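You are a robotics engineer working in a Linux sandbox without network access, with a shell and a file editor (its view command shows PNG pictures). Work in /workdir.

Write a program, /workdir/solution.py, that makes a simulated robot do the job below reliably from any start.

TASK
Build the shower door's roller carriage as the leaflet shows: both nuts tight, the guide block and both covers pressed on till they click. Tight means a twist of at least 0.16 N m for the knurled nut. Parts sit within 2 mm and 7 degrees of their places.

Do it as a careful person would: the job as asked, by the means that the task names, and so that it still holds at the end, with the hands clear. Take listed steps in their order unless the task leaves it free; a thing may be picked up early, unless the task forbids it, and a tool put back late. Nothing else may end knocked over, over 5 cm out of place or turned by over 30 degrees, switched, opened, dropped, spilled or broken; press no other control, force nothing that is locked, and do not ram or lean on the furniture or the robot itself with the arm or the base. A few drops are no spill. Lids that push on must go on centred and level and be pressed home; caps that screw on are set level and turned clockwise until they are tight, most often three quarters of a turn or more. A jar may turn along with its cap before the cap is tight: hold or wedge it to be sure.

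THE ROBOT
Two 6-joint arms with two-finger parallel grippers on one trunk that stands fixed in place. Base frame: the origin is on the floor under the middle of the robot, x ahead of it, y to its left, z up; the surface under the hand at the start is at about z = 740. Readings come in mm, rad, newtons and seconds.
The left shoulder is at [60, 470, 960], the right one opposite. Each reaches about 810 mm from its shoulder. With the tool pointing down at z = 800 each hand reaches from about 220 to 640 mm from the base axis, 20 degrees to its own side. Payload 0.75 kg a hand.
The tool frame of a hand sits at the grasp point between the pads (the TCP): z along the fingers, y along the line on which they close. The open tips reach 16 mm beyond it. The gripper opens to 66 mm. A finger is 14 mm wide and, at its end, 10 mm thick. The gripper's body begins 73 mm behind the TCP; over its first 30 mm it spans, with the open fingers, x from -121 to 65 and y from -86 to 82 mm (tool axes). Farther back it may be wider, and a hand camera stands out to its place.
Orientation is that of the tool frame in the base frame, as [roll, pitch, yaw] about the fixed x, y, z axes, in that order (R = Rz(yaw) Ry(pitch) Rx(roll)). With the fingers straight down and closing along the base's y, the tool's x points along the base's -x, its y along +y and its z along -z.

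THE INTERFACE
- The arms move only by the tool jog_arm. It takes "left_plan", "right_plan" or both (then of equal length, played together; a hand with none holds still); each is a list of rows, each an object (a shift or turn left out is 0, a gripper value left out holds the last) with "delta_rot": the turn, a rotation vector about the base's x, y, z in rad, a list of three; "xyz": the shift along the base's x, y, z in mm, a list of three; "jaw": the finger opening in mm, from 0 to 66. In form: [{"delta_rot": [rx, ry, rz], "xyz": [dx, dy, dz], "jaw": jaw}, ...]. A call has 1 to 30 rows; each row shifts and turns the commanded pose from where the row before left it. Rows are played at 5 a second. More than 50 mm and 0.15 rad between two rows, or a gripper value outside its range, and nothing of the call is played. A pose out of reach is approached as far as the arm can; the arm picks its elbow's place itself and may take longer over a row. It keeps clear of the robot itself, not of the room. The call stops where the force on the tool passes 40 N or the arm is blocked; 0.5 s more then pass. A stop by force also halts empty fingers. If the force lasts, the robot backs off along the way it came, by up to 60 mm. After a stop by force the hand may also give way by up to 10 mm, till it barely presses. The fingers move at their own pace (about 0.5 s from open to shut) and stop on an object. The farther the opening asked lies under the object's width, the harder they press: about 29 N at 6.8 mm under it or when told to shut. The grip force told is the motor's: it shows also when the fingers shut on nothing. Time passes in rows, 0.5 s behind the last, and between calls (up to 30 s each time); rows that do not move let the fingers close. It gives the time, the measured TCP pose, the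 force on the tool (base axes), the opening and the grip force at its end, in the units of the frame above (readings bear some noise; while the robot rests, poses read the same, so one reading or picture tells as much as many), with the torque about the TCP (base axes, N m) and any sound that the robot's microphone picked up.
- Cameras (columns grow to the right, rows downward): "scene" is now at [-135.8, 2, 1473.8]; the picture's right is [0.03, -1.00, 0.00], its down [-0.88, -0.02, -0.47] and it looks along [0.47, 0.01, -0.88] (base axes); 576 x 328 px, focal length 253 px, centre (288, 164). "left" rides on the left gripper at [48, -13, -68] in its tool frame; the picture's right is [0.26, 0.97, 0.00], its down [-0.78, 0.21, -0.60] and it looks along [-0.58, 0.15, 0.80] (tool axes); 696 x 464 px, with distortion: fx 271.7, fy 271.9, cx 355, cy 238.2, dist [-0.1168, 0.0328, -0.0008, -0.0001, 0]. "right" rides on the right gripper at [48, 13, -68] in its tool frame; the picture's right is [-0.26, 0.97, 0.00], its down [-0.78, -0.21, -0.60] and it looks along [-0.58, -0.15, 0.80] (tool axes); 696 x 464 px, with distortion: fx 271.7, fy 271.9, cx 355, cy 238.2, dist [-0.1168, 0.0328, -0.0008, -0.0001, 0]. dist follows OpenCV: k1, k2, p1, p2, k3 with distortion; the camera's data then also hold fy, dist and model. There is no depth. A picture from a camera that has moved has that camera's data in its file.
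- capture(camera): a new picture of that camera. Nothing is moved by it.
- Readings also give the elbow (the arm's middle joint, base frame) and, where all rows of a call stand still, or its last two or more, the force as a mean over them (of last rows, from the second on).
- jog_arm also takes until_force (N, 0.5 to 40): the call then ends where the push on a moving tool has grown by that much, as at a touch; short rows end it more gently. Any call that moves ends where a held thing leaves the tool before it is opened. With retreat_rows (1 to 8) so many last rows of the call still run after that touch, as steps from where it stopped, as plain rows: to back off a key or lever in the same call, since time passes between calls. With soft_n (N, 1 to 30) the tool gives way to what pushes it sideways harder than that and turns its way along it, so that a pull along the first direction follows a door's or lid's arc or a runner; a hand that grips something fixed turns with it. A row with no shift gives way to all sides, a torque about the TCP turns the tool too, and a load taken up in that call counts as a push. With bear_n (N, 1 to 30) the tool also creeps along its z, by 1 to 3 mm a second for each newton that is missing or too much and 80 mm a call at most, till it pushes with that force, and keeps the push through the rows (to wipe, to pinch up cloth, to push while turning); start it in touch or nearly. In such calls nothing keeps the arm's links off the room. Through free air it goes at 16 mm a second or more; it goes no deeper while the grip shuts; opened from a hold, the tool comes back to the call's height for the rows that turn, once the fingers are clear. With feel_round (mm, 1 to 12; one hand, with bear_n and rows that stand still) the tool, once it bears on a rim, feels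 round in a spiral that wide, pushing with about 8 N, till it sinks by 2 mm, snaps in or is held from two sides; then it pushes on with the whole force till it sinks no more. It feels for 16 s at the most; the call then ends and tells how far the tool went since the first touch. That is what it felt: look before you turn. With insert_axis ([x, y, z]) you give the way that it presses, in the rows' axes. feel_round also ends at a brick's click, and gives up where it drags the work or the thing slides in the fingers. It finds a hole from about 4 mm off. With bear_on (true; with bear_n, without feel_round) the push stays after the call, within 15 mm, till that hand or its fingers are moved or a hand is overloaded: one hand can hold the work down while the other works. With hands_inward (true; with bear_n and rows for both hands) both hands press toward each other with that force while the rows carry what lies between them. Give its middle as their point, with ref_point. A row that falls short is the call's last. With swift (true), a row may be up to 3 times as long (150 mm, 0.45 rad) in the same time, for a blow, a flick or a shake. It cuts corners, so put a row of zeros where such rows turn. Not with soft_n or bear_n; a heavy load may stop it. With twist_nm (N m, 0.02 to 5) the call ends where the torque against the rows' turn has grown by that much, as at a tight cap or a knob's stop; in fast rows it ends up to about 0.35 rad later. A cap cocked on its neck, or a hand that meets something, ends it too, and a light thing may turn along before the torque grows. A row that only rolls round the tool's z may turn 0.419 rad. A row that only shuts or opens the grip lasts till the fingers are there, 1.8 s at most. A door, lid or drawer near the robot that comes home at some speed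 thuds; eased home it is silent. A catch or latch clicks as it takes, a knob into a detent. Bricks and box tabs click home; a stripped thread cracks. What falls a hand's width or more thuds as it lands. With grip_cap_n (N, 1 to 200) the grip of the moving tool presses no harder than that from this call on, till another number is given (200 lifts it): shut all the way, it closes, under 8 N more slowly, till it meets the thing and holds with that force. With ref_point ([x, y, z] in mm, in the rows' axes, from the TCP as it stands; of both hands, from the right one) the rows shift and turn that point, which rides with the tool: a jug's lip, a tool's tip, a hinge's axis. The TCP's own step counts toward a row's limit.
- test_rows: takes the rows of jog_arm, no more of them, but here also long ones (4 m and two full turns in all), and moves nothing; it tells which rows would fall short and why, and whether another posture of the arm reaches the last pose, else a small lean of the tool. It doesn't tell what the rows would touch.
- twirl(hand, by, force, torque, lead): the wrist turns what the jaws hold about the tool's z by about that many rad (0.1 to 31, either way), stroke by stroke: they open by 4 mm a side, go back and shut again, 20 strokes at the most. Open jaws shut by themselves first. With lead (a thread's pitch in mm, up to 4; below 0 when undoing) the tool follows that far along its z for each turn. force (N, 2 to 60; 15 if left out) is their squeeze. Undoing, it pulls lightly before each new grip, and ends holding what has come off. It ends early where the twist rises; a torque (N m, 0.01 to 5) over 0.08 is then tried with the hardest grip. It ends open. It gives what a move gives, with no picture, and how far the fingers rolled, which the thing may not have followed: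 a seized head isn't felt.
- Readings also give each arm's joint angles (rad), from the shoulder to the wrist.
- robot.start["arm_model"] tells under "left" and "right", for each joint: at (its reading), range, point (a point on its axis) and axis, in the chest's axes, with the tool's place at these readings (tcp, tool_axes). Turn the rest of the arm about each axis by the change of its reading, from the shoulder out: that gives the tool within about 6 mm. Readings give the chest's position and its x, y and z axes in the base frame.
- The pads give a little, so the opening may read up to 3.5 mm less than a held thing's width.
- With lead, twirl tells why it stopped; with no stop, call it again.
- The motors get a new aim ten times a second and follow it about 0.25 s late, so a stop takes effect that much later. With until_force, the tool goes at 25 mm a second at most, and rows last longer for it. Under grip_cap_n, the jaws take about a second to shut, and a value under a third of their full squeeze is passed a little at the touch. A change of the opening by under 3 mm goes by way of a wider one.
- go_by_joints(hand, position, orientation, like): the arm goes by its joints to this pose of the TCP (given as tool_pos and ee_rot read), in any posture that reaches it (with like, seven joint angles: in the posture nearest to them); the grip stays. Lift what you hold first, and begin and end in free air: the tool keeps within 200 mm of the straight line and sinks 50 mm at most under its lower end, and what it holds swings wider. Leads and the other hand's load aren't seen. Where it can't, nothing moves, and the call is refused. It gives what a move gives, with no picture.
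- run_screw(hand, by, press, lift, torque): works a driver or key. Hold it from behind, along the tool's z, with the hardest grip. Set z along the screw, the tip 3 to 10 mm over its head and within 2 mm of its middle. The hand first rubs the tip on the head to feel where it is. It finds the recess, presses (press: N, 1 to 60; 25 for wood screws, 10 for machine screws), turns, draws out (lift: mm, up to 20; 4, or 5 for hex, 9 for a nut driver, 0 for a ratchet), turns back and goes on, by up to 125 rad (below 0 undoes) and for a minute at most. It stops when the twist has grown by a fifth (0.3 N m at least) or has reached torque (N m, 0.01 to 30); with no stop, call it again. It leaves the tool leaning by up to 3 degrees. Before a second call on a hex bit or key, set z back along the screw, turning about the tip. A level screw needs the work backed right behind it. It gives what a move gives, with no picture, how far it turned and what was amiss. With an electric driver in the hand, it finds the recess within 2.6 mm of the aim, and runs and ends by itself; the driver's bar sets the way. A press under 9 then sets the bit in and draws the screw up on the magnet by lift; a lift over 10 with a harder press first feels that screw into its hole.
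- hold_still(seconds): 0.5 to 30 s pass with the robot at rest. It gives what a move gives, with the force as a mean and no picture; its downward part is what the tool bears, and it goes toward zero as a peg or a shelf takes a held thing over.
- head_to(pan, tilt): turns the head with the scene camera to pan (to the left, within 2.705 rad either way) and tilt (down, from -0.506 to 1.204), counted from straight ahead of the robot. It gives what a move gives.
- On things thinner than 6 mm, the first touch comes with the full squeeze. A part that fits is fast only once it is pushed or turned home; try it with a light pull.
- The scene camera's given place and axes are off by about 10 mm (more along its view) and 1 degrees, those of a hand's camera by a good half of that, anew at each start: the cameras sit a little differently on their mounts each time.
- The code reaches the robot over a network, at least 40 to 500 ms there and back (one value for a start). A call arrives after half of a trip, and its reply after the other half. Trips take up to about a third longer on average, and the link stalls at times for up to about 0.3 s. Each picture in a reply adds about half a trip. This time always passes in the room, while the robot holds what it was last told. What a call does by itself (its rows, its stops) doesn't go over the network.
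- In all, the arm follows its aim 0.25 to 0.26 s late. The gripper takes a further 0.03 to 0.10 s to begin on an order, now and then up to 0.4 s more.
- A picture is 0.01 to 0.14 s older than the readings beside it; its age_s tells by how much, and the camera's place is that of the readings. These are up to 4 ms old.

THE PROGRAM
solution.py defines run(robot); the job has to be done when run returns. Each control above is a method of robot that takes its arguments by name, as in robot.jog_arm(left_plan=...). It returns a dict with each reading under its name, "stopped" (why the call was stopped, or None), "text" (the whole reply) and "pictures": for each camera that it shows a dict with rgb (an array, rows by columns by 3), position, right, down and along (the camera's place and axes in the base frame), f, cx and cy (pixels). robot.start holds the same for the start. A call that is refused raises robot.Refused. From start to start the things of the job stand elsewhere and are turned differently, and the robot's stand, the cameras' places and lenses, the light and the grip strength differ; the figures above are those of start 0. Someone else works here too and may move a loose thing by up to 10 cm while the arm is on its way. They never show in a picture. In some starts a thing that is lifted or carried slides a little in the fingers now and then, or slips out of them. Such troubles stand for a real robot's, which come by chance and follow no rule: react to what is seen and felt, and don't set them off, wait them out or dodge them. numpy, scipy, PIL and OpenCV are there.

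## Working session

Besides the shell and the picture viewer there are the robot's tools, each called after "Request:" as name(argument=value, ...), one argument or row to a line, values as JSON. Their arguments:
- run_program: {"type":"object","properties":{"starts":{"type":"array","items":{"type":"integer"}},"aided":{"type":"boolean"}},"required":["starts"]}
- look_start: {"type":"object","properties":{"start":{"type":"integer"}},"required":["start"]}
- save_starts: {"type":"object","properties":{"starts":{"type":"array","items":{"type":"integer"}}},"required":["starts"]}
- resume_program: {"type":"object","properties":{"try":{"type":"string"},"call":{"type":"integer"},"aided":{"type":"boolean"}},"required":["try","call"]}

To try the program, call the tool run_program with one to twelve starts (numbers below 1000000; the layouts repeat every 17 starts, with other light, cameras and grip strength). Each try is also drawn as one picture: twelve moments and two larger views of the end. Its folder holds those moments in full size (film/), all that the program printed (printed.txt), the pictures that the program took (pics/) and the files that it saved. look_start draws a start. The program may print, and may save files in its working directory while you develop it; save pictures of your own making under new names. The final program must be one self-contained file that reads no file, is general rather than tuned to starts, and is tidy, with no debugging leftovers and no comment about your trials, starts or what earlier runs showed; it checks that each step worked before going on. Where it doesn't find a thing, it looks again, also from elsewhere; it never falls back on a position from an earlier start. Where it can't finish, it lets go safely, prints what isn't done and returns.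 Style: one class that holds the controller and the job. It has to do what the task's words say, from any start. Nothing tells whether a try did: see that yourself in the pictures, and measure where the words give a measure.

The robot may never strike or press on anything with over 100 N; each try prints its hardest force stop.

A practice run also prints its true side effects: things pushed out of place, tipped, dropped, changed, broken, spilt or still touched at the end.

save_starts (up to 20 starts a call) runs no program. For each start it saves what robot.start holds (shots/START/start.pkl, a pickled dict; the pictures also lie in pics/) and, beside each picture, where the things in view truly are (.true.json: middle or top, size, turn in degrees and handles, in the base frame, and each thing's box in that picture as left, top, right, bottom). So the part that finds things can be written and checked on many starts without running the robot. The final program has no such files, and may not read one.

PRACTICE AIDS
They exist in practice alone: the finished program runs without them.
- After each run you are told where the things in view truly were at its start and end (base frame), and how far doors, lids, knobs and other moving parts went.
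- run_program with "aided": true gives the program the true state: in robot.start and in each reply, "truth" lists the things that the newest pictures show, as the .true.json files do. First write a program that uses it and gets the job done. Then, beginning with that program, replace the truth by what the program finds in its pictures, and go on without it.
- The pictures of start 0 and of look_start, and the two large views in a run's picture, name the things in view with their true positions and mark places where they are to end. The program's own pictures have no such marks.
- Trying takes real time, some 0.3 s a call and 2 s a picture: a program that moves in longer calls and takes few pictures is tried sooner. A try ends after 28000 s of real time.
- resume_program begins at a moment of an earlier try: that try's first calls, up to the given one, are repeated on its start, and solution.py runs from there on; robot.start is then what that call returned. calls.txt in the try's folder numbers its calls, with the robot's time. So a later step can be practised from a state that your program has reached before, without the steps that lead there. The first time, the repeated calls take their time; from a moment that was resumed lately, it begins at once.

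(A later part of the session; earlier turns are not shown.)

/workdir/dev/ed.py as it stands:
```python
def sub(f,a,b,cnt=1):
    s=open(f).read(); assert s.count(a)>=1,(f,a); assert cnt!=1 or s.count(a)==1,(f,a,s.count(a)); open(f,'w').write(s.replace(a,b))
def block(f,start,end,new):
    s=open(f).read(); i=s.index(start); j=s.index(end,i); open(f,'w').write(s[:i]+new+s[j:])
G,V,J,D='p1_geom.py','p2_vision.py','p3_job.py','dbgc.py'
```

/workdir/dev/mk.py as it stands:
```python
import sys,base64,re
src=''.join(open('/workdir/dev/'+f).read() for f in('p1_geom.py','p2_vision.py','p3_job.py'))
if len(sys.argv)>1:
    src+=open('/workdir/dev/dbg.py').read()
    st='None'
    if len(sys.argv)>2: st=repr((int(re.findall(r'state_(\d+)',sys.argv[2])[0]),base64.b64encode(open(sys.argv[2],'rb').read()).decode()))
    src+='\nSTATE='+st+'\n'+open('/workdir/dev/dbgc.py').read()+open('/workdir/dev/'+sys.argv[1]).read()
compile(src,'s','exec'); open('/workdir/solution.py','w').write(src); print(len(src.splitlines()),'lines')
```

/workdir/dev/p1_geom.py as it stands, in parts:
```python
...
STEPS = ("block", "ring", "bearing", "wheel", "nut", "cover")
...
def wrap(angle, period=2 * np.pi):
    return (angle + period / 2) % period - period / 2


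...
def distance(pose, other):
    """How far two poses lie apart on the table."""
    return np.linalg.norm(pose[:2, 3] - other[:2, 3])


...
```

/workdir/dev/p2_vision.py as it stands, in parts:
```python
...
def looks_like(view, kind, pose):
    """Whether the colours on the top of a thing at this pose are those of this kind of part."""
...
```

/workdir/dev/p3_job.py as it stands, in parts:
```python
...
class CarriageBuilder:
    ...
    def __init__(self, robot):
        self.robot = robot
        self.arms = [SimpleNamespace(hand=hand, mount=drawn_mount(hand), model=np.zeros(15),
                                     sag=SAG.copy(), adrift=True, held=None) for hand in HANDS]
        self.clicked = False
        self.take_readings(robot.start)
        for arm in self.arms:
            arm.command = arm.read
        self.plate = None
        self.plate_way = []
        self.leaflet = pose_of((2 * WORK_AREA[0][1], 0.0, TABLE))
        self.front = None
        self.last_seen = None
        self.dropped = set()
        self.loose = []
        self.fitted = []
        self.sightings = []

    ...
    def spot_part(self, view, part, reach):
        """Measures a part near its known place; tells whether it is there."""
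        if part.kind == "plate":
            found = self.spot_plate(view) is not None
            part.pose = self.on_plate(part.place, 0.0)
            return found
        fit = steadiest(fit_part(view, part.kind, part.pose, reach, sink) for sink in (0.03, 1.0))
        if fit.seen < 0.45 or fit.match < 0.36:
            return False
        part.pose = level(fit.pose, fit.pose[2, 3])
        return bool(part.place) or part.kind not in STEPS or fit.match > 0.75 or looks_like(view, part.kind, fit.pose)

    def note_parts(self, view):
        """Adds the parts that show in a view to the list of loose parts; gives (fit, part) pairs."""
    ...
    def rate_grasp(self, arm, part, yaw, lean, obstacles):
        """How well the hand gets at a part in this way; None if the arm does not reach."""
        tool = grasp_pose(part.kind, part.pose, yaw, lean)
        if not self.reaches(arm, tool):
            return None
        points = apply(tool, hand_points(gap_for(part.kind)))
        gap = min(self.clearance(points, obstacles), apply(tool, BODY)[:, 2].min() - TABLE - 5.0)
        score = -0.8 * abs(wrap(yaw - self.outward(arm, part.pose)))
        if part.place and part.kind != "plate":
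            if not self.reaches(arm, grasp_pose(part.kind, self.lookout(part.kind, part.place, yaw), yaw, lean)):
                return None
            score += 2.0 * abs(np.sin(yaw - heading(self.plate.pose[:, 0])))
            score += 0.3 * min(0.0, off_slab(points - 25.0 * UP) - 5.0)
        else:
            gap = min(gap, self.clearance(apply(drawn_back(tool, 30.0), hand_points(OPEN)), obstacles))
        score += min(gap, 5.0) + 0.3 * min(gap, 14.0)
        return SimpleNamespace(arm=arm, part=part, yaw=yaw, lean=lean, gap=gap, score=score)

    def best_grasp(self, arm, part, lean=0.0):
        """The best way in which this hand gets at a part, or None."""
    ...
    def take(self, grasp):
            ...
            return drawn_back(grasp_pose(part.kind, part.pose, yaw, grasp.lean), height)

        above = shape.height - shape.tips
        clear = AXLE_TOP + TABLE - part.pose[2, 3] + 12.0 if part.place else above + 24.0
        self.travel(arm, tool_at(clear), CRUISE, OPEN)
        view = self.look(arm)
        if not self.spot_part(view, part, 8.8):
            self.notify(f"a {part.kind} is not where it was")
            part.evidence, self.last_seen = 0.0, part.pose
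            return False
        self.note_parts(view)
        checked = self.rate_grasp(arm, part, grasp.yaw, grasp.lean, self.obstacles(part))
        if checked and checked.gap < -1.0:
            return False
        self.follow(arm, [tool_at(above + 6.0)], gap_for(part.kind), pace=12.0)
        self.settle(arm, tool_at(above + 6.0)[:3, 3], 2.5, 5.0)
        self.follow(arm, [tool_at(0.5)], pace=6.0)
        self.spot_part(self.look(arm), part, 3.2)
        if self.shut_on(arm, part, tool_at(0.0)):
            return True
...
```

View /workdir/dev/v1992.png

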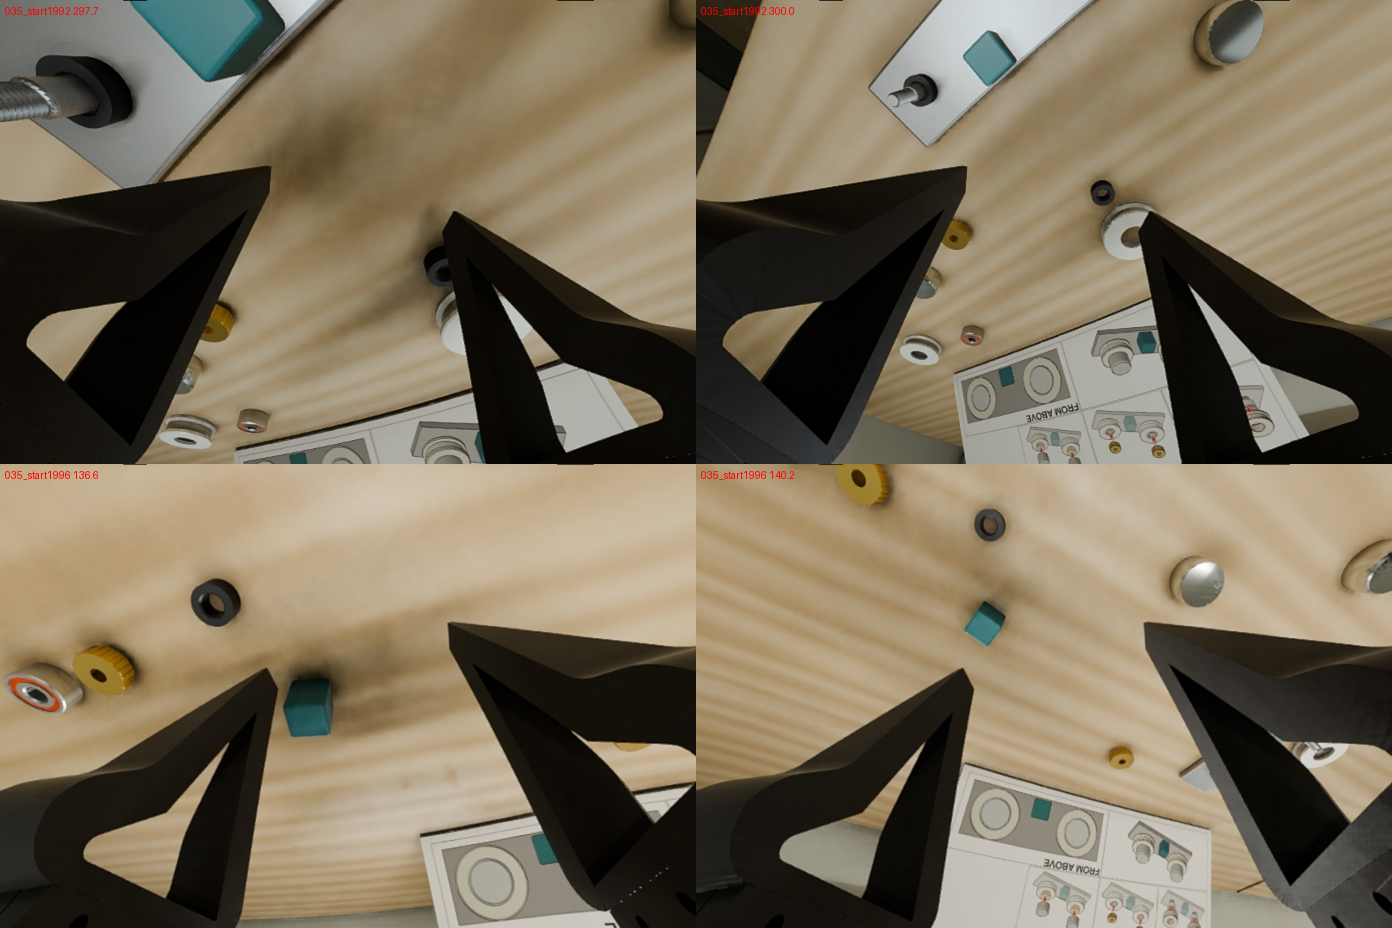

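```bash
cd /workdir/dev; python3 - <<'E'
from ed import *
sub(J,'''        self.dropped = set()
''','''        self.missed = []
        self.dropped = set()
''')
sub(J,'''        """Measures a part near its known place; tells whether it is there."""
''','''        """Measures a part near its known place; tells whether it is there.

        Glare can spoil its colours, so the outline alone counts for one found again where it was missed.
        """
''')
sub(J,'''        return bool(part.place) or part.kind not in STEPS or fit.match > 0.75 or looks_like(view, part.kind, fit.pose)
''','''        return (bool(part.place) or part.kind not in STEPS or fit.match > 0.75 or looks_like(view, part.kind, fit.pose)
                or any(miss.kind == part.kind and distance(miss.pose, fit.pose) < 8.0 for miss in self.missed))
''')
sub(J,'''        score += min(gap, 5.0) + 0.3 * min(gap, 14.0)
''','''        score += min(gap, 5.0) + 0.3 * min(gap, 14.0)
        score -= 3.0 * sum(distance(miss.pose, part.pose) < 8.0 and abs(wrap(miss.yaw - yaw)) < 0.4
                           and miss.lean == lean for miss in self.missed)
''')
sub(J,'''            part.evidence, self.last_seen = 0.0, part.pose
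            return False
        self.note_parts(view)
''','''            self.note_miss(grasp)
            return False
        self.note_parts(view)
''')
sub(J,'''        part.evidence, self.last_seen = 0.0, part.pose
        return False

''','''        self.note_miss(grasp)
        return False

    def note_miss(self, grasp):
        """Has the part looked for again, and marks this way of getting at it as a poor one."""
        part = grasp.part
        part.evidence, self.last_seen = 0.0, part.pose
        self.missed.append(SimpleNamespace(kind=part.kind, pose=part.pose, yaw=grasp.yaw, lean=grasp.lean))

''')
E
python3 mk.py; python3 lint.py; cat plansim.py | head -40; sed -n '/def take/,/def let_go/p' p3_job.py
```

```text
1995 lines
lines 1995 long []
unused ['__init__']
unused in tool {'self'}
unused in joints {'self'}
unused in within_reach {'self'}
unused in outward {'self'}
unused in load {'self'}
unused in commanded {'self'}
unused in measure_mount {'self'}
unused in holds {'self'}
unused in carrying {'self'}
unused in turn_over {'self'}
attrs never read set() {None}
from off import *
import copy
B=[loadb(r.split('/')[-1]) for r in glob.glob('/workdir/runs/02[67]*')]
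def layout(seed):
    rng=np.random.default_rng(seed); b=copy.deepcopy(B[seed%len(B)]); b.sightings=[]; b.fitted=[]; b.loose=[]; b.dropped=set()
    for a in b.arms: a.held=None
    b.plate.pose=pose_of((rng.uniform(250,490),rng.uniform(-160,160),TABLE),rot_z(rng.integers(4)*np.pi/2+rng.normal()*.25))
    c=b.plate.pose[:2,3]
    for kind in STEPS[::-1]:
        for _ in places_for(kind):
            while True:
                p=np.r_[c+(rng.uniform(-170,290),rng.uniform(-390,390)),TABLE]
                if not(180<p[0]<660 and abs(p[1])<420 and 215<np.hypot(*p[:2])<680 and np.linalg.norm(p[:2]-c)<420): continue
                if b.off_plate(p)<22+extent(kind): continue
                if all(np.linalg.norm(p-o.pose[:3,3])>extent(kind)+extent(o.kind)+19 for o in b.loose): break
            b.loose.append(SimpleNamespace(kind=kind,place=None,evidence=1.,pose=pose_of(p,rot_z(rng.uniform(0,6.3)))))
    y=c[1]+rng.uniform(-160,140); x=max([p.pose[0,3]+extent(p.kind)+25 for p in b.loose if abs(p.pose[1,3]-y)<240]+[570,c[0]+230])
    b.leaflet=pose_of((x,y,TABLE)); b.front=max(min([p.pose[0,3] for p in b.loose]+[*apply(b.plate.pose,POSTS)[:,0]])-30,SLAB_FRONT+60); b.plate_way=[]
    return b
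def simulate(b,log):
    def take(g): log.append(('plate',g.gap)); return True
    def drag(arm,move): b.plate.pose=move@b.plate.pose
    def carry_out(plan):
        log.append(('clear',min(plan.grasp.gap,plan.put.gap))); b.forget(plan.grasp.part.pose); plan.put.part.evidence=1.; b.loose.append(plan.put.part)
    b.carry_out=carry_out; b.take,b.drag=take,drag; b.view_of=lambda *a:None; b.spot_plate=lambda v:1
    for kind in STEPS:
        for _ in range(6):
            if not b.open_places(kind): break
            b.bring_plate_near(); plan=b.plan_step(kind); log.append((kind,min(plan.grasp.gap,plan.put.gap)))
            b.forget(plan.grasp.part.pose); p=plan.put.part
            if p.place: b.fitted.append(SimpleNamespace(kind=kind,place=p.place,foot=PARTS[kind].seat,home=True))
            else: p.evidence=1.; b.loose.append(p)
        if b.open_places(kind): raise RuntimeError('loop '+kind)
if __name__=='__main__':
  for seed in (range(int(sys.argv[1]),int(sys.argv[2])) if len(sys.argv)==3 else map(int,sys.argv[2:])):
    b=layout(seed); log=[]; p0=b.plate.pose
    try: simulate(b,log); r='ok'
    except RuntimeError as e:
        k=[k for k in STEPS if b.open_places(k)][0]; r='FAIL %s over %.0f %s'%(e,b.overreach(b.plate.pose),[p.pose[:2,3].round().tolist() for p in b.found([k])])
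    print(seed,r,'plate',p0[:2,3].round(),'%.0f'%np.degrees(heading(p0[:,0])),'moved %.0f'%distance(p0,b.plate.pose),'moves',len(log),'cleared',sum(k=='clear' for k,g in log),'min gap',min([(round(float(g),1),k) for k,g in log],default=None),flush=True)
    def take_readings(self, reply):
        self.reply = reply
        heard = str(reply.get("heard"))
        self.clicked = (self.clicked or "snap" in heard or "click" in heard) and "pop" not in heard
        for arm in self.arms:
            axes = Rotation.from_euler("xyz", reply[f"{arm.hand}_ee_rot"]).as_matrix()
            arm.read = pose_of(reply[f"{arm.hand}_tool_pos"], axes)
            arm.q = inverse(arm.hand, arm.read)
            arm.opening = reply[f"{arm.hand}_width"]
            arm.twist = reply[f"{arm.hand}_moment"][2]

    def tool(self, arm, q=None, model=None):
        """The true pose of the tool at these joint readings."""
        q, model = arm.q if q is None else q, arm.model if model is None else model
        return nudged(forward(arm.hand, q + model[:6]), model[6:9])

    def tip(self, arm):
        """Where the held part's foot is, or else the TCP."""
        return (self.tool(arm) @ arm.held.pose if arm.held else self.tool(arm))[:3, 3]

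    def camera(self, arm, q, model=None):
        model = arm.model if model is None else model
        return self.tool(arm, q, model) @ nudged(np.eye(4), model[9:]) @ arm.mount

    def joints(self, arm, pose):
        """The joint readings at which the tool truly has this pose."""
        return inverse(arm.hand, nudged(pose, -arm.model[6:9])) - arm.model[:6]

    def reaches(self, arm, pose):
        q = self.joints(arm, pose)
        stretch = np.linalg.norm(wrist_of(arm.hand, nudged(pose, -arm.model[6:9])))
        return (240.0 < stretch < REACH - 3.0 and q[1] < 1.15 and q[2] > 0.4 and abs(q[3]) < 1.2
                and 0.3 < q[4] < 2.1 and abs(q[5]) < 2.8)

    def within_reach(self, arm, pose):
        """The pose, drawn level towards the shoulder as far as the arm needs."""
        wrist = wrist_of(arm.hand, nudged(pose, -arm.model[6:9]))
        out = np.hypot(*wrist[:2])
        room = np.clip(out, 200.0, np.sqrt(REACH ** 2 - wrist[2] ** 2))
        return nudged(pose, np.r_[wrist[:2] * (room / out - 1), 0.0])

    def outward(self, arm, pose):
        return heading(pose[:3, 3] - SHOULDER[arm.hand])

    def load(self, arm, force):
        """What the joints' commands must gain for the tool to push down with this force."""
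        return force * jacobian(arm.hand, arm.q + arm.model[:6])[2] * -1e-3 / STIFFNESS

    # ------------------------------------------------------------ moving

    def commanded(self, arm):
        return inverse(arm.hand, arm.command)

    def play(self, arm, commands, jaw=None, rest=3, most_turn=0.145):
        """Sends the arm through these commanded joint angles and lets it rest for some rows.

        Tells whether it was stopped on the way.
        """
        rows = []
        for command in commands + commands[-1:] * rest:
            pose = forward(arm.hand, command)
            step = difference(pose, arm.command)
            count = int(max(np.linalg.norm(step[:3]) / 48.0, np.linalg.norm(step[3:]) / most_turn)) + 1
            rows += [{"xyz": list(step[:3] / count), "delta_rot": list(step[3:] / count)}] * count
            arm.command = pose
        if jaw is not None:
            rows = [dict(row, jaw=float(np.clip(jaw, 0.0, OPEN))) for row in rows]
        for first in range(0, len(rows), 30):
            self.take_readings(self.robot.jog_arm(**{f"{arm.hand}_plan": rows[first:first + 30]}))
            if self.reply["stopped"] or "out of reach" in self.reply["text"]:
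                self.notify(self.reply["stopped"] or f"the {arm.hand} arm fell short")
                arm.command, arm.adrift = arm.read, True
                self.anchor(arm)
                return True
        return False

    def anchor(self, arm):
        """Sets the command to where the arm is, if it is not known exactly."""
        if arm.adrift:
            pose, angles = arm.read, self.reply[f"{arm.hand}_joint angles"]
            try:
                self.take_readings(self.robot.go_by_joints(
                    hand=arm.hand, position=list(pose[:3, 3]), like=angles,
                    orientation=list(Rotation.from_matrix(pose[:3, :3]).as_euler("xyz"))))
            except self.robot.Refused:
                return
            arm.command, arm.adrift = pose, False

    def follow(self, arm, poses, jaw=None, pace=40.0, free=True):
        """Moves the tool along straight lines, leading each joint by what its friction takes.

        Tells whether it was stopped on the way.
        """
        command, at, commands = self.commanded(arm), arm.q, []
        start, origin = self.tool(arm), arm.q
        run = np.zeros(6)
        for pose in poses:
            goal = self.joints(arm, pose)
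            step = difference(pose, start)
            count = int(max(np.linalg.norm(step[:3]) / pace, np.abs(goal - origin).max() / 0.12,
                            np.linalg.norm(step[3:]) / 0.12)) + 1
            for share in np.arange(1, count + 1) / count:
                axes = self.tool(arm, origin + share * (goal - origin))[:3, :3]
                q = self.joints(arm, pose_of(start[:3, 3] + share * step[:3], axes))
                moving = np.abs(q - at) > JOINT_STEP
                if not commands:
                    commands.append(np.where(moving, self.edge_of_slip(arm, q > at), command))
                run = np.where(moving, np.where(run * (q - at) > 0, run, 0.0) + q - at, run)
                command = np.where(moving, q + arm.sag + np.sign(q - at) * FRICTION, command)
                at = np.where(moving, q, at)
                commands.append(command)
            start, origin = pose, goal
        stopped = self.play(arm, commands, jaw)
        if free and not stopped:
            arm.sag += 0.5 * np.where(np.abs(run) > 0.015, np.clip(at - arm.q, -0.03, 0.03), 0.0)
        return stopped

    def edge_of_slip(self, arm, rising):
        """The commands at which the joints are just about to turn up or down."""
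        command, rest = self.commanded(arm), arm.q + arm.sag
        return np.where(rising, np.maximum(command, rest + 0.75 * FRICTION),
                        np.minimum(command, rest - 0.75 * FRICTION))

    def ease(self, arm, points, force=0.0):
        """Moves the tip through these nearby points by the shoulder and the wrist alone,
        and then pushes down."""
        used = [1, 3, 4]
        slope = jacobian(arm.hand, arm.q + arm.model[:6])
        slope = slope[:3] + np.cross(slope[3:].T, self.tip(arm) - self.tool(arm)[:3, 3]).T
        at, lead, commands = arm.q, np.zeros(6), []
        for point in points:
            q = arm.q.copy()
            q[used] += np.linalg.solve(slope[:, used], point - self.tip(arm))
            moving = np.abs(q - at) > JOINT_STEP
            lead, at = np.where(moving, np.sign(q - at) * FRICTION, lead), np.where(moving, q, at)
            commands.append(at + arm.sag + lead)
        if force:
            commands += [commands[-1] + self.load(arm, share * force) for share in (0.0, 0.33, 0.67, 1.0)]
        self.play(arm, commands)
        if not force:
            arm.sag += 0.3 * np.clip(at - arm.q, -0.008, 0.008)

    def settle(self, arm, point, sideways, upright):
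        """Corrects until the tip is this near to the point, sideways and in height."""
        for _ in range(4):
            off = self.tip(arm) - point
            if np.hypot(*off[:2]) < sideways and abs(off[2]) < upright:
                return
            self.ease(arm, [point + off[2] * UP if abs(off[2]) < upright else point])

    def press(self, arm, tool, force):
        """Pushes down with this force towards a tool pose just below."""
        lead = np.clip(self.load(arm, 1.0) * STIFFNESS / 0.1, -1.0, 1.0) * FRICTION
        start, end = self.commanded(arm), self.joints(arm, tool) + arm.sag + lead + self.load(arm, force)
        count = int(np.abs(end - start).max() / 0.012) + 1
        self.play(arm, [start + (end - start) * share for share in np.arange(1, count + 1) / count])

    def roll(self, arm, angles, pace):
        """Turns the last joint through these angles, counted from where it is commanded."""
        command = self.commanded(arm)
        self.play(arm, [command + angle * np.eye(6)[5] for angle in angles], rest=2, most_turn=pace)

    def set_jaw(self, arm, opening):
        self.play(arm, [self.commanded(arm)], opening, rest=2)

    def travel(self, arm, pose, height, jaw=None):
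        """Goes up to this height of the TCP, across, and down to the pose."""
        for other in self.arms:
            if other is not arm:
                self.park(other)
        self.anchor(arm)
        for _ in range(3):
            here, held = self.tool(arm), arm.held
            if min(here[0, 3], pose[0, 3]) < SLAB_FRONT + 65.0:
                height = max(height, SLAB_TOP + 36.0)
            way = [self.within_reach(arm, raised(end, height - end[2, 3]))
                   for end in (here, pose) if end[2, 3] < height - 3.0]
            stopped = self.follow(arm, way + [self.within_reach(arm, pose)], jaw, 20.0 if held else 40.0)
            if not stopped or distance(self.tool(arm), pose) < 25.0 or held and not self.holds(arm):
                return
            height += 25.0

    def park(self, arm):
        rest = pose_of((340.0, np.sign(SHOULDER[arm.hand][1]) * 420.0, 1000.0), pointing_down(0.0))
        for _ in range(3):
            here = self.tool(arm)
            if distance(here, rest) < 40.0 and here[2, 3] > 960.0:
                return
            self.anchor(arm)
            self.follow(arm, [self.within_reach(arm, raised(here, max(0.0, 880.0 - here[2, 3]))), rest])

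    # ------------------------------------------------------------ seeing

    def look(self, arm, measure=False):
        """A view by this hand's camera; it can also measure how a held part sits in the fingers."""
        picture = self.robot.capture(camera=arm.hand)["pictures"][arm.hand]
        view = SimpleNamespace(
            arm=arm, q=arm.q, opening=arm.opening, image=np.float32(picture["rgb"]), dist=picture["dist"],
            focal=np.array([picture["f"], picture["fy"]]), centre=np.array([picture["cx"], picture["cy"]]))
        self.prepare(view)
        if measure:
            self.measure_held(view)
        if arm.held:
            mask_cylinder(view, self.tool(arm) @ arm.held.pose, extent(arm.held.kind) + 1.5,
                          PARTS[arm.held.kind].height)
        return view

    def prepare(self, view):
        """Gives a view its pose, masks the fingers in it and evens out its brightness."""
        view.pose = view.arm.mount
        view.free = np.pad(np.ones(np.array(view.image.shape[:2]) - 6, np.float32), 3)
        for hull in FINGER_HULLS:
            for side in (-1, 1):
                mask_out(view, finger_points(hull, view.opening, side))
        view.pose = self.camera(view.arm, view.q)
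        wood = wood_colour(view)
        view.image, view.wood = view.image * (150.0 / wood.mean()), wood * (150.0 / wood.mean())
        return view

    def measure_mount(self, arm, views):
        """Finds where the camera truly sits on the hand from the fingers' edges."""
        doubt = np.array([6.0, 6.0, 6.0, 0.008, 0.008, 0.008])
        bare = [SimpleNamespace(**{**vars(view), "pose": arm.mount, "free": np.ones_like(view.free)})
                for view in views]
        steps = np.arange(-18.0, 18.1, 1.5)
        shifts = grid(steps, steps, steps).reshape(-1, 3)
        scores = sum(shift_scores(view, finger_outline(view.opening), np.eye(4), shifts, True)
                     for view in bare)
        start = pose_of(shifts[scores.argmax()])
        information, pull = np.diag(doubt ** -2.0), np.zeros(6)
        for view in bare:
            fit = fit_outline(view, lambda eye: finger_outline(view.opening), np.eye(4), doubt,
                              (6, 4, 2, 2), start, rising=True)
< truncated lines 288-551 >
...          if fit and distance(fit.pose, self.plate.pose) < 70.0:
                self.plate.votes += fit.sure * np.sign(fit.pose[:3, 0] @ self.plate.pose[:3, 0])
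                self.add_sighting(views[-1], fit, self.plate)
                self.calibrate()
                count += 1
            if count >= 5 and len(views) >= 6:
                break
        return views

    def survey(self):
        """Calibrates the cameras and the arms, and finds the plate and the parts."""
        views = []
        for arm in self.arms:
            own = list(self.sweep(arm, SURVEY))
            self.measure_mount(arm, own)
            views += [self.prepare(view) for view in own]
        fits = [fit for fit in (self.search_plate(view, rough=True) for view in views) if fit]
        if not fits:
            fits = islice(filter(None, (self.search_plate(view, rough=True) for view in self.search_views())), 1)
        fit = max(fits, key=lambda fit: fit.seen * fit.match, default=None)
        if fit is None:
            raise RuntimeError("the plate was not found")
        self.plate = SimpleNamespace(kind="plate", pose=level(fit.pose), votes=0.0)
        near_views = [view for arm in self.arms[::-1] for view in self.study_plate(arm)]
        if self.plate.votes < 0:
            self.plate.pose = self.plate.pose @ pose_of(rotation=rot_z(np.pi))
        for view in views + near_views:
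            view.pose = self.camera(view.arm, view.q)
        self.leaflet = find_leaflet(views)
        self.map_parts(views, near_views)
        nearest = min([*apply(self.plate.pose, POSTS)[:, 0]]
                      + [part.pose[0, 3] for part in self.loose if part.evidence > 0.5])
        self.front = max(nearest - 30.0, SLAB_FRONT + 60.0)

    def map_parts(self, views, near_views):
        """Finds the parts in the views, and calibrates on them too."""
        for view in views:
            for fit, part in self.note_parts(view):
                self.add_sighting(view, fit, part)
        self.calibrate()
        for reach in (8.0, 3.2):
            self.sightings = [seen for seen in self.sightings if seen.thing is self.plate]
            for view in views + near_views:
                view.pose = self.camera(view.arm, view.q)
                for part in self.found():
                    if distance(part.pose, view.pose) < 260.0:
                        fit = fit_part(view, part.kind, part.pose, reach, sink=3.0)
                        if fit.seen > 0.7 and fit.match > 0.55 and looks_like(view, part.kind, fit.pose):
                            self.add_sighting(view, fit, part)
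            self.calibrate()

    # ------------------------------------------------------------ planning

    def on_plate(self, place, height):
        return self.plate.pose @ pose_of((*place, height))

    def off_plate(self, points, plate=None):
        """How far these points lie outside the plate, seen from above."""
        local = apply(np.linalg.inv(self.plate.pose if plate is None else plate), points)
        return (np.abs(local[..., :2]) - PLATE_HALF).max(-1)

    def off_leaflet(self, points):
        """How far these points lie before, beside or above the leaflet."""
        behind, along, height = np.moveaxis(apply(np.linalg.inv(self.leaflet), points), -1, 0)
        before = height * np.sin(LEAFLET_LEAN) - behind * np.cos(LEAFLET_LEAN)
        return np.max([before, np.abs(along) - LEAFLET_HALF - 10.0, height - LEAFLET_TOP], axis=0)

    def in_the_open(self, spot, margin):
        """Whether a part can stand at this spot, in the work area between the slab and the leaflet."""
        return min(spot[0, 3] - SLAB_FRONT + 5.0, self.off_leaflet(spot[:3, 3]) - 10.0,
                   WORK_AREA[1][1] - abs(spot[1, 3])) > margin

    def open_places(self, kind):
        done = [part.place for part in self.fitted if part.kind == kind and part.home]
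        return [place for place in places_for(kind) if place not in done]

    def obstacles(self, ignore=None, evidence=FOUND):
        """What stands on the table besides this part, as rows of x, y, radius and top height."""
        posts = [(place, 5.0, AXLE_TOP) for place in AXLES] + [(PEG, 6.0, PEG_TOP)]
        posts += [(part.place, extent(part.kind), part.foot + PARTS[part.kind].height) for part in self.fitted]
        rows = [(*self.on_plate(place, 0.0)[:2, 3], radius, top) for place, radius, top in posts
                if ignore is None or place != ignore.place]
        rows += [(*part.pose[:2, 3], extent(part.kind), PARTS[part.kind].height)
                 for part in self.found() if part is not ignore and part.evidence > evidence]
        return np.array(rows)

    def clearance(self, points, obstacles):
        """The least gap between these points and the obstacles, the plate, the slab, the leaflet or the sides."""
        height = points[:, 2] - TABLE
        beside = np.linalg.norm(points[:, None, :2] - obstacles[:, :2], axis=-1) - obstacles[:, 2]
        return min(np.maximum(beside, height[:, None] - obstacles[:, 3]).min(), off_slab(points),
                   np.maximum(self.off_plate(points), height - PLATE_TOP + 6.0).min(),
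                   self.off_leaflet(points).min() - 10.0, SIDE_LIMIT - np.abs(points[:, 1]).max())

    def room(self, spots, part):
        """How much room is left around a part that is put at these spots."""
        obstacles = self.obstacles(part)
        beside = np.linalg.norm(spots[:, None, :2] - obstacles[:, :2], axis=-1) - obstacles[:, 2]
        gaps = [beside.min(1), self.off_plate(spots), self.off_leaflet(spots) - 30.0]
        gaps += [self.off_plate(spots, plate) - 10.0 for plate in self.plate_way]
        return np.min(gaps, axis=0) - extent(part.kind)

    def rate_grasp(self, arm, part, yaw, lean, obstacles):
        """How well the hand gets at a part in this way; None if the arm does not reach."""
        tool = grasp_pose(part.kind, part.pose, yaw, lean)
        if not self.reaches(arm, tool):
            return None
        points = apply(tool, hand_points(gap_for(part.kind)))
        gap = min(self.clearance(points, obstacles), apply(tool, BODY)[:, 2].min() - TABLE - 5.0)
        score = -0.8 * abs(wrap(yaw - self.outward(arm, part.pose)))
        if part.place and part.kind != "plate":
            if not self.reaches(arm, grasp_pose(part.kind, self.lookout(part.kind, part.place, yaw), yaw, lean)):
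                return None
            score += 2.0 * abs(np.sin(yaw - heading(self.plate.pose[:, 0])))
            score += 0.3 * min(0.0, off_slab(points - 25.0 * UP) - 5.0)
        else:
            gap = min(gap, self.clearance(apply(drawn_back(tool, 30.0), hand_points(OPEN)), obstacles))
        score += min(gap, 5.0) + 0.3 * min(gap, 14.0)
        score -= 3.0 * sum(distance(miss.pose, part.pose) < 8.0 and abs(wrap(miss.yaw - yaw)) < 0.4
                           and miss.lean == lean for miss in self.missed)
        return SimpleNamespace(arm=arm, part=part, yaw=yaw, lean=lean, gap=gap, score=score)

    def best_grasp(self, arm, part, lean=0.0):
        """The best way in which this hand gets at a part, or None."""
        sides, obstacles = PARTS[part.kind].sides, self.obstacles(part)
        yaws = (heading(part.pose[:, 0]) + np.arange(sides) * 2 * np.pi / sides if sides
                else self.outward(arm, part.pose) + np.arange(-11, 12) * np.pi / 12)
        for skews in ((0.0,), (-0.25, 0.25), (-0.5, 0.5))[:3 if sides and not part.place else 1]:
            grasps = (self.rate_grasp(arm, part, yaw + skew, lean, obstacles) for yaw in yaws for skew in skews)
            grasp = best(grasp for grasp in grasps if grasp and grasp.gap > 0.5)
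            if grasp:
                grasp.score -= 10.0 * abs(skews[0])
                return grasp
        return None

    def plan_put_down(self, arm, part, lean, takers, ignore=None):
        """How this hand sets a part down at a free spot that one of the takers reaches upright."""
        spots = grid(np.arange(self.front + 35.0, 530.0, 12.0), np.arange(-300.0, 301.0, 12.0), [TABLE]).reshape(-1, 3)
        out = {each.hand: np.linalg.norm(spots[:, :2] - SHOULDER[each.hand][:2], axis=1) for each in self.arms}
        lying = PARTS[part.kind].sides == 2
        reach = REACH - (70.0 if lying else 15.0)
        room, spare = self.room(spots, ignore or part), reach - np.min([out[each.hand] for each in takers], axis=0)
        usable = (room > 15.0) & (spare > 0.0) & (out[arm.hand] < REACH - 12.0 + 185.0 * abs(np.sin(lean)))
        merit = (0.2 * np.minimum(room, 45.0) + 0.05 * np.minimum(spare, 30.0)
                 - 0.008 * np.linalg.norm(spots - part.pose[:3, 3], axis=1))
        puts = []
        for index in sorted(np.flatnonzero(usable), key=lambda i: -merit[i])[:160:4]:
            yaw = self.outward(arm, pose_of(spots[index])) + (np.pi / 2 if lying else 2.5 * (lean < 0))
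            there = SimpleNamespace(kind=part.kind, place=None, pose=pose_of(spots[index], rot_z(yaw)))
            put = self.best_grasp(arm, there, lean)
            if put:
                put.score += merit[index]
                puts.append(put)
            if len(puts) == 3:
                break
        return best(puts)

    def plan_relay(self, part, takers):
        """How to bring a part within the upright reach of one of the takers, or None."""
        plans = []
        for arm in self.arms:
            for lean in LEANS:
                grasp = self.best_grasp(arm, part, lean)
                put = grasp and self.plan_put_down(arm, part, lean, takers)
                if put:
                    score = grasp.score + put.score - 12.0 * abs(lean)
                    plans.append(SimpleNamespace(grasp=grasp, put=put, score=score))
        return best(plans)

    def plan_turn_over(self, part, posture):
        """How to give a part the next posture by leaning the hand from one side to the other, or None.

        What the hand's turn lacks of a quarter turn, the part tips by itself when let go.
        """
        there, plans = SimpleNamespace(kind=posture, place=None, pose=part.pose), []
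        for arm, lean in product(self.arms, LEANS):
            end = min(LEANS) if lean > 0.0 else max(LEANS)
            lack = np.pi / 2 - abs(end - lean)
            if lack > (0.45 if posture in STEPS else 0.2):
                continue
            if PARTS[part.kind].sides == 2:
                yaws = heading(part.pose[:, 0]) + np.pi * np.array([lean > 0.0, lean < 0.0])
                grasp = best(self.rate_grasp(arm, part, yaw, lean, self.obstacles(part))
                             for yaw in yaws[:1 + (posture in REVERSIBLE)])
            else:
                grasp = self.best_grasp(arm, part, lean)
            put = grasp and grasp.gap > 0.5 and self.plan_put_down(arm, there, end, self.arms, part)
            if put:
                plans.append(SimpleNamespace(grasp=grasp, put=put, lack=lack,
                                             score=grasp.score + put.score - 40.0 * lack ** 2))
        return best(plans)

    def plan_righting(self, part):
        """How to turn a toppled part towards upright, or else bring it where that can be done."""
        ways = postures(upright_kind(part.kind))
        plan = part.kind in ways and self.plan_turn_over(part, ways[ways.index(part.kind) - 1])
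        plan = plan or self.plan_relay(part, self.arms)
        if plan is None:
            raise RuntimeError(f"no hand gets at the {part.kind}")
        return plan

    def plan_step(self, kind):
        """Which part of a kind to take next and where to put it: on the plate, or else nearer to it."""
        places = self.open_places(kind)
        parts = self.found([kind])[:len(places)]
        plans, takers = [], []
        for place in places:
            there = SimpleNamespace(kind=kind, place=place, pose=self.on_plate(place, PARTS[kind].seat))
            puts = [put for put in (self.best_grasp(arm, there) for arm in self.arms) if put]
            takers += [put.arm for put in puts]
            for put in puts:
                plans += [SimpleNamespace(grasp=grasp, put=put, score=grasp.score + put.score - 8.0 * len(puts))
                          for grasp in (self.best_grasp(put.arm, part) for part in parts) if grasp]
        if takers and not plans:
            plans = [self.plan_relay(part, takers) for part in parts]
        if best(plans) is None:
            raise RuntimeError(f"no hand can bring a {kind} to its place")
        return best(plans)

    # ------------------------------------------------------------ picking up and putting down

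    def holds(self, arm):
        return arm.held is not None and -5.0 < arm.opening - 2 * PARTS[arm.held.kind].radius < 2.5

    def shut_on(self, arm, part, tool):
        """Brings the open fingers to this pose around a part and shuts them; tells whether they hold it."""
        self.settle(arm, tool[:3, 3], 1.5, min(PARTS[part.kind].tips, 2.2))
        self.set_jaw(arm, 2 * PARTS[part.kind].radius - 10.0)
        arm.held = SimpleNamespace(kind=part.kind, pose=between_pads(np.linalg.inv(self.tool(arm)) @ part.pose))
        return self.holds(arm)

    def take(self, grasp):
        """Goes to a part, measures it from close by and grips it; tells whether the hand holds it."""
        arm, part, shape = grasp.arm, grasp.part, PARTS[grasp.part.kind]
        planned = heading(part.pose[:, 0])

        def tool_at(height):
            yaw = grasp.yaw + wrap(heading(part.pose[:, 0]) - planned) * bool(shape.sides)
            return drawn_back(grasp_pose(part.kind, part.pose, yaw, grasp.lean), height)

        above = shape.height - shape.tips
        clear = AXLE_TOP + TABLE - part.pose[2, 3] + 12.0 if part.place else above + 24.0
        self.travel(arm, tool_at(clear), CRUISE, OPEN)
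        view = self.look(arm)
        if not self.spot_part(view, part, 8.8):
            self.notify(f"a {part.kind} is not where it was")
            self.note_miss(grasp)
            return False
        self.note_parts(view)
        checked = self.rate_grasp(arm, part, grasp.yaw, grasp.lean, self.obstacles(part))
        if checked and checked.gap < -1.0:
            return False
        self.follow(arm, [tool_at(above + 6.0)], gap_for(part.kind), pace=12.0)
        self.settle(arm, tool_at(above + 6.0)[:3, 3], 2.5, 5.0)
        self.follow(arm, [tool_at(0.5)], pace=6.0)
        self.spot_part(self.look(arm), part, 3.2)
        if self.shut_on(arm, part, tool_at(0.0)):
            return True
        self.let_go(arm, part.kind)
        self.note_miss(grasp)
        return False

    def note_miss(self, grasp):
        """Has the part looked for again, and marks this way of getting at it as a poor one."""
        part = grasp.part
        part.evidence, self.last_seen = 0.0, part.pose
        self.missed.append(SimpleNamespace(kind=part.kind, pose=part.pose, yaw=grasp.yaw, lean=grasp.lean))

    def let_go(self, arm, kind, rise=40.0):
```

```bash
cd /workdir/dev; export OMP_NUM_THREADS=1; sed -i 's/b.dropped=set()$/b.dropped=set(); b.missed=[]/' plansim.py; timeout 400 python3 plansim.py 0 12 2>&1 | cut -c1-160; python3 mk.py; cp ../solution.py bak3/final_v4.py; cp p1_geom.py p2_vision.py p3_job.py bak4/
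```

```text
0 ok plate [403. -74.] 92 moved 0 moves 16 cleared 0 min gap (5.5, 'ring')
1 ok plate [373. 144.] -19 moved 0 moves 16 cleared 0 min gap (5.5, 'bearing')
2 ok plate [313. -64.] 55 moved 0 moves 14 cleared 0 min gap (4.2, 'ring')
3 ok plate [271. -84.] -8 moved 35 moves 14 cleared 0 min gap (3.0, 'plate')
4 ok plate [476.   4.] -81 moved 43 moves 19 cleared 1 min gap (3.0, 'plate')
5 ok plate [443.  99.] 96 moved 0 moves 15 cleared 0 min gap (7.2, 'ring')
6 ok plate [379. -50.] -92 moved 0 moves 16 cleared 0 min gap (6.0, 'ring')
7 FAIL no hand can bring a ring to its place over -60 [[631.0, 19.0]] plate [400. 127.] 167 moved 0 moves 2 cleared 0 min gap (7.2, 'ring')
8 ok plate [328. 156.] -5 moved 0 moves 16 cleared 0 min gap (3.7, 'wheel')
9 ok plate [459. -68.] 9 moved 32 moves 19 cleared 0 min gap (3.0, 'plate')
10 ok plate [479. -94.] -86 moved 21 moves 17 cleared 0 min gap (3.0, 'plate')
11 ok plate [281.  -0.] 173 moved 22 moves 18 cleared 0 min gap (3.0, 'plate')
1995 lines
```

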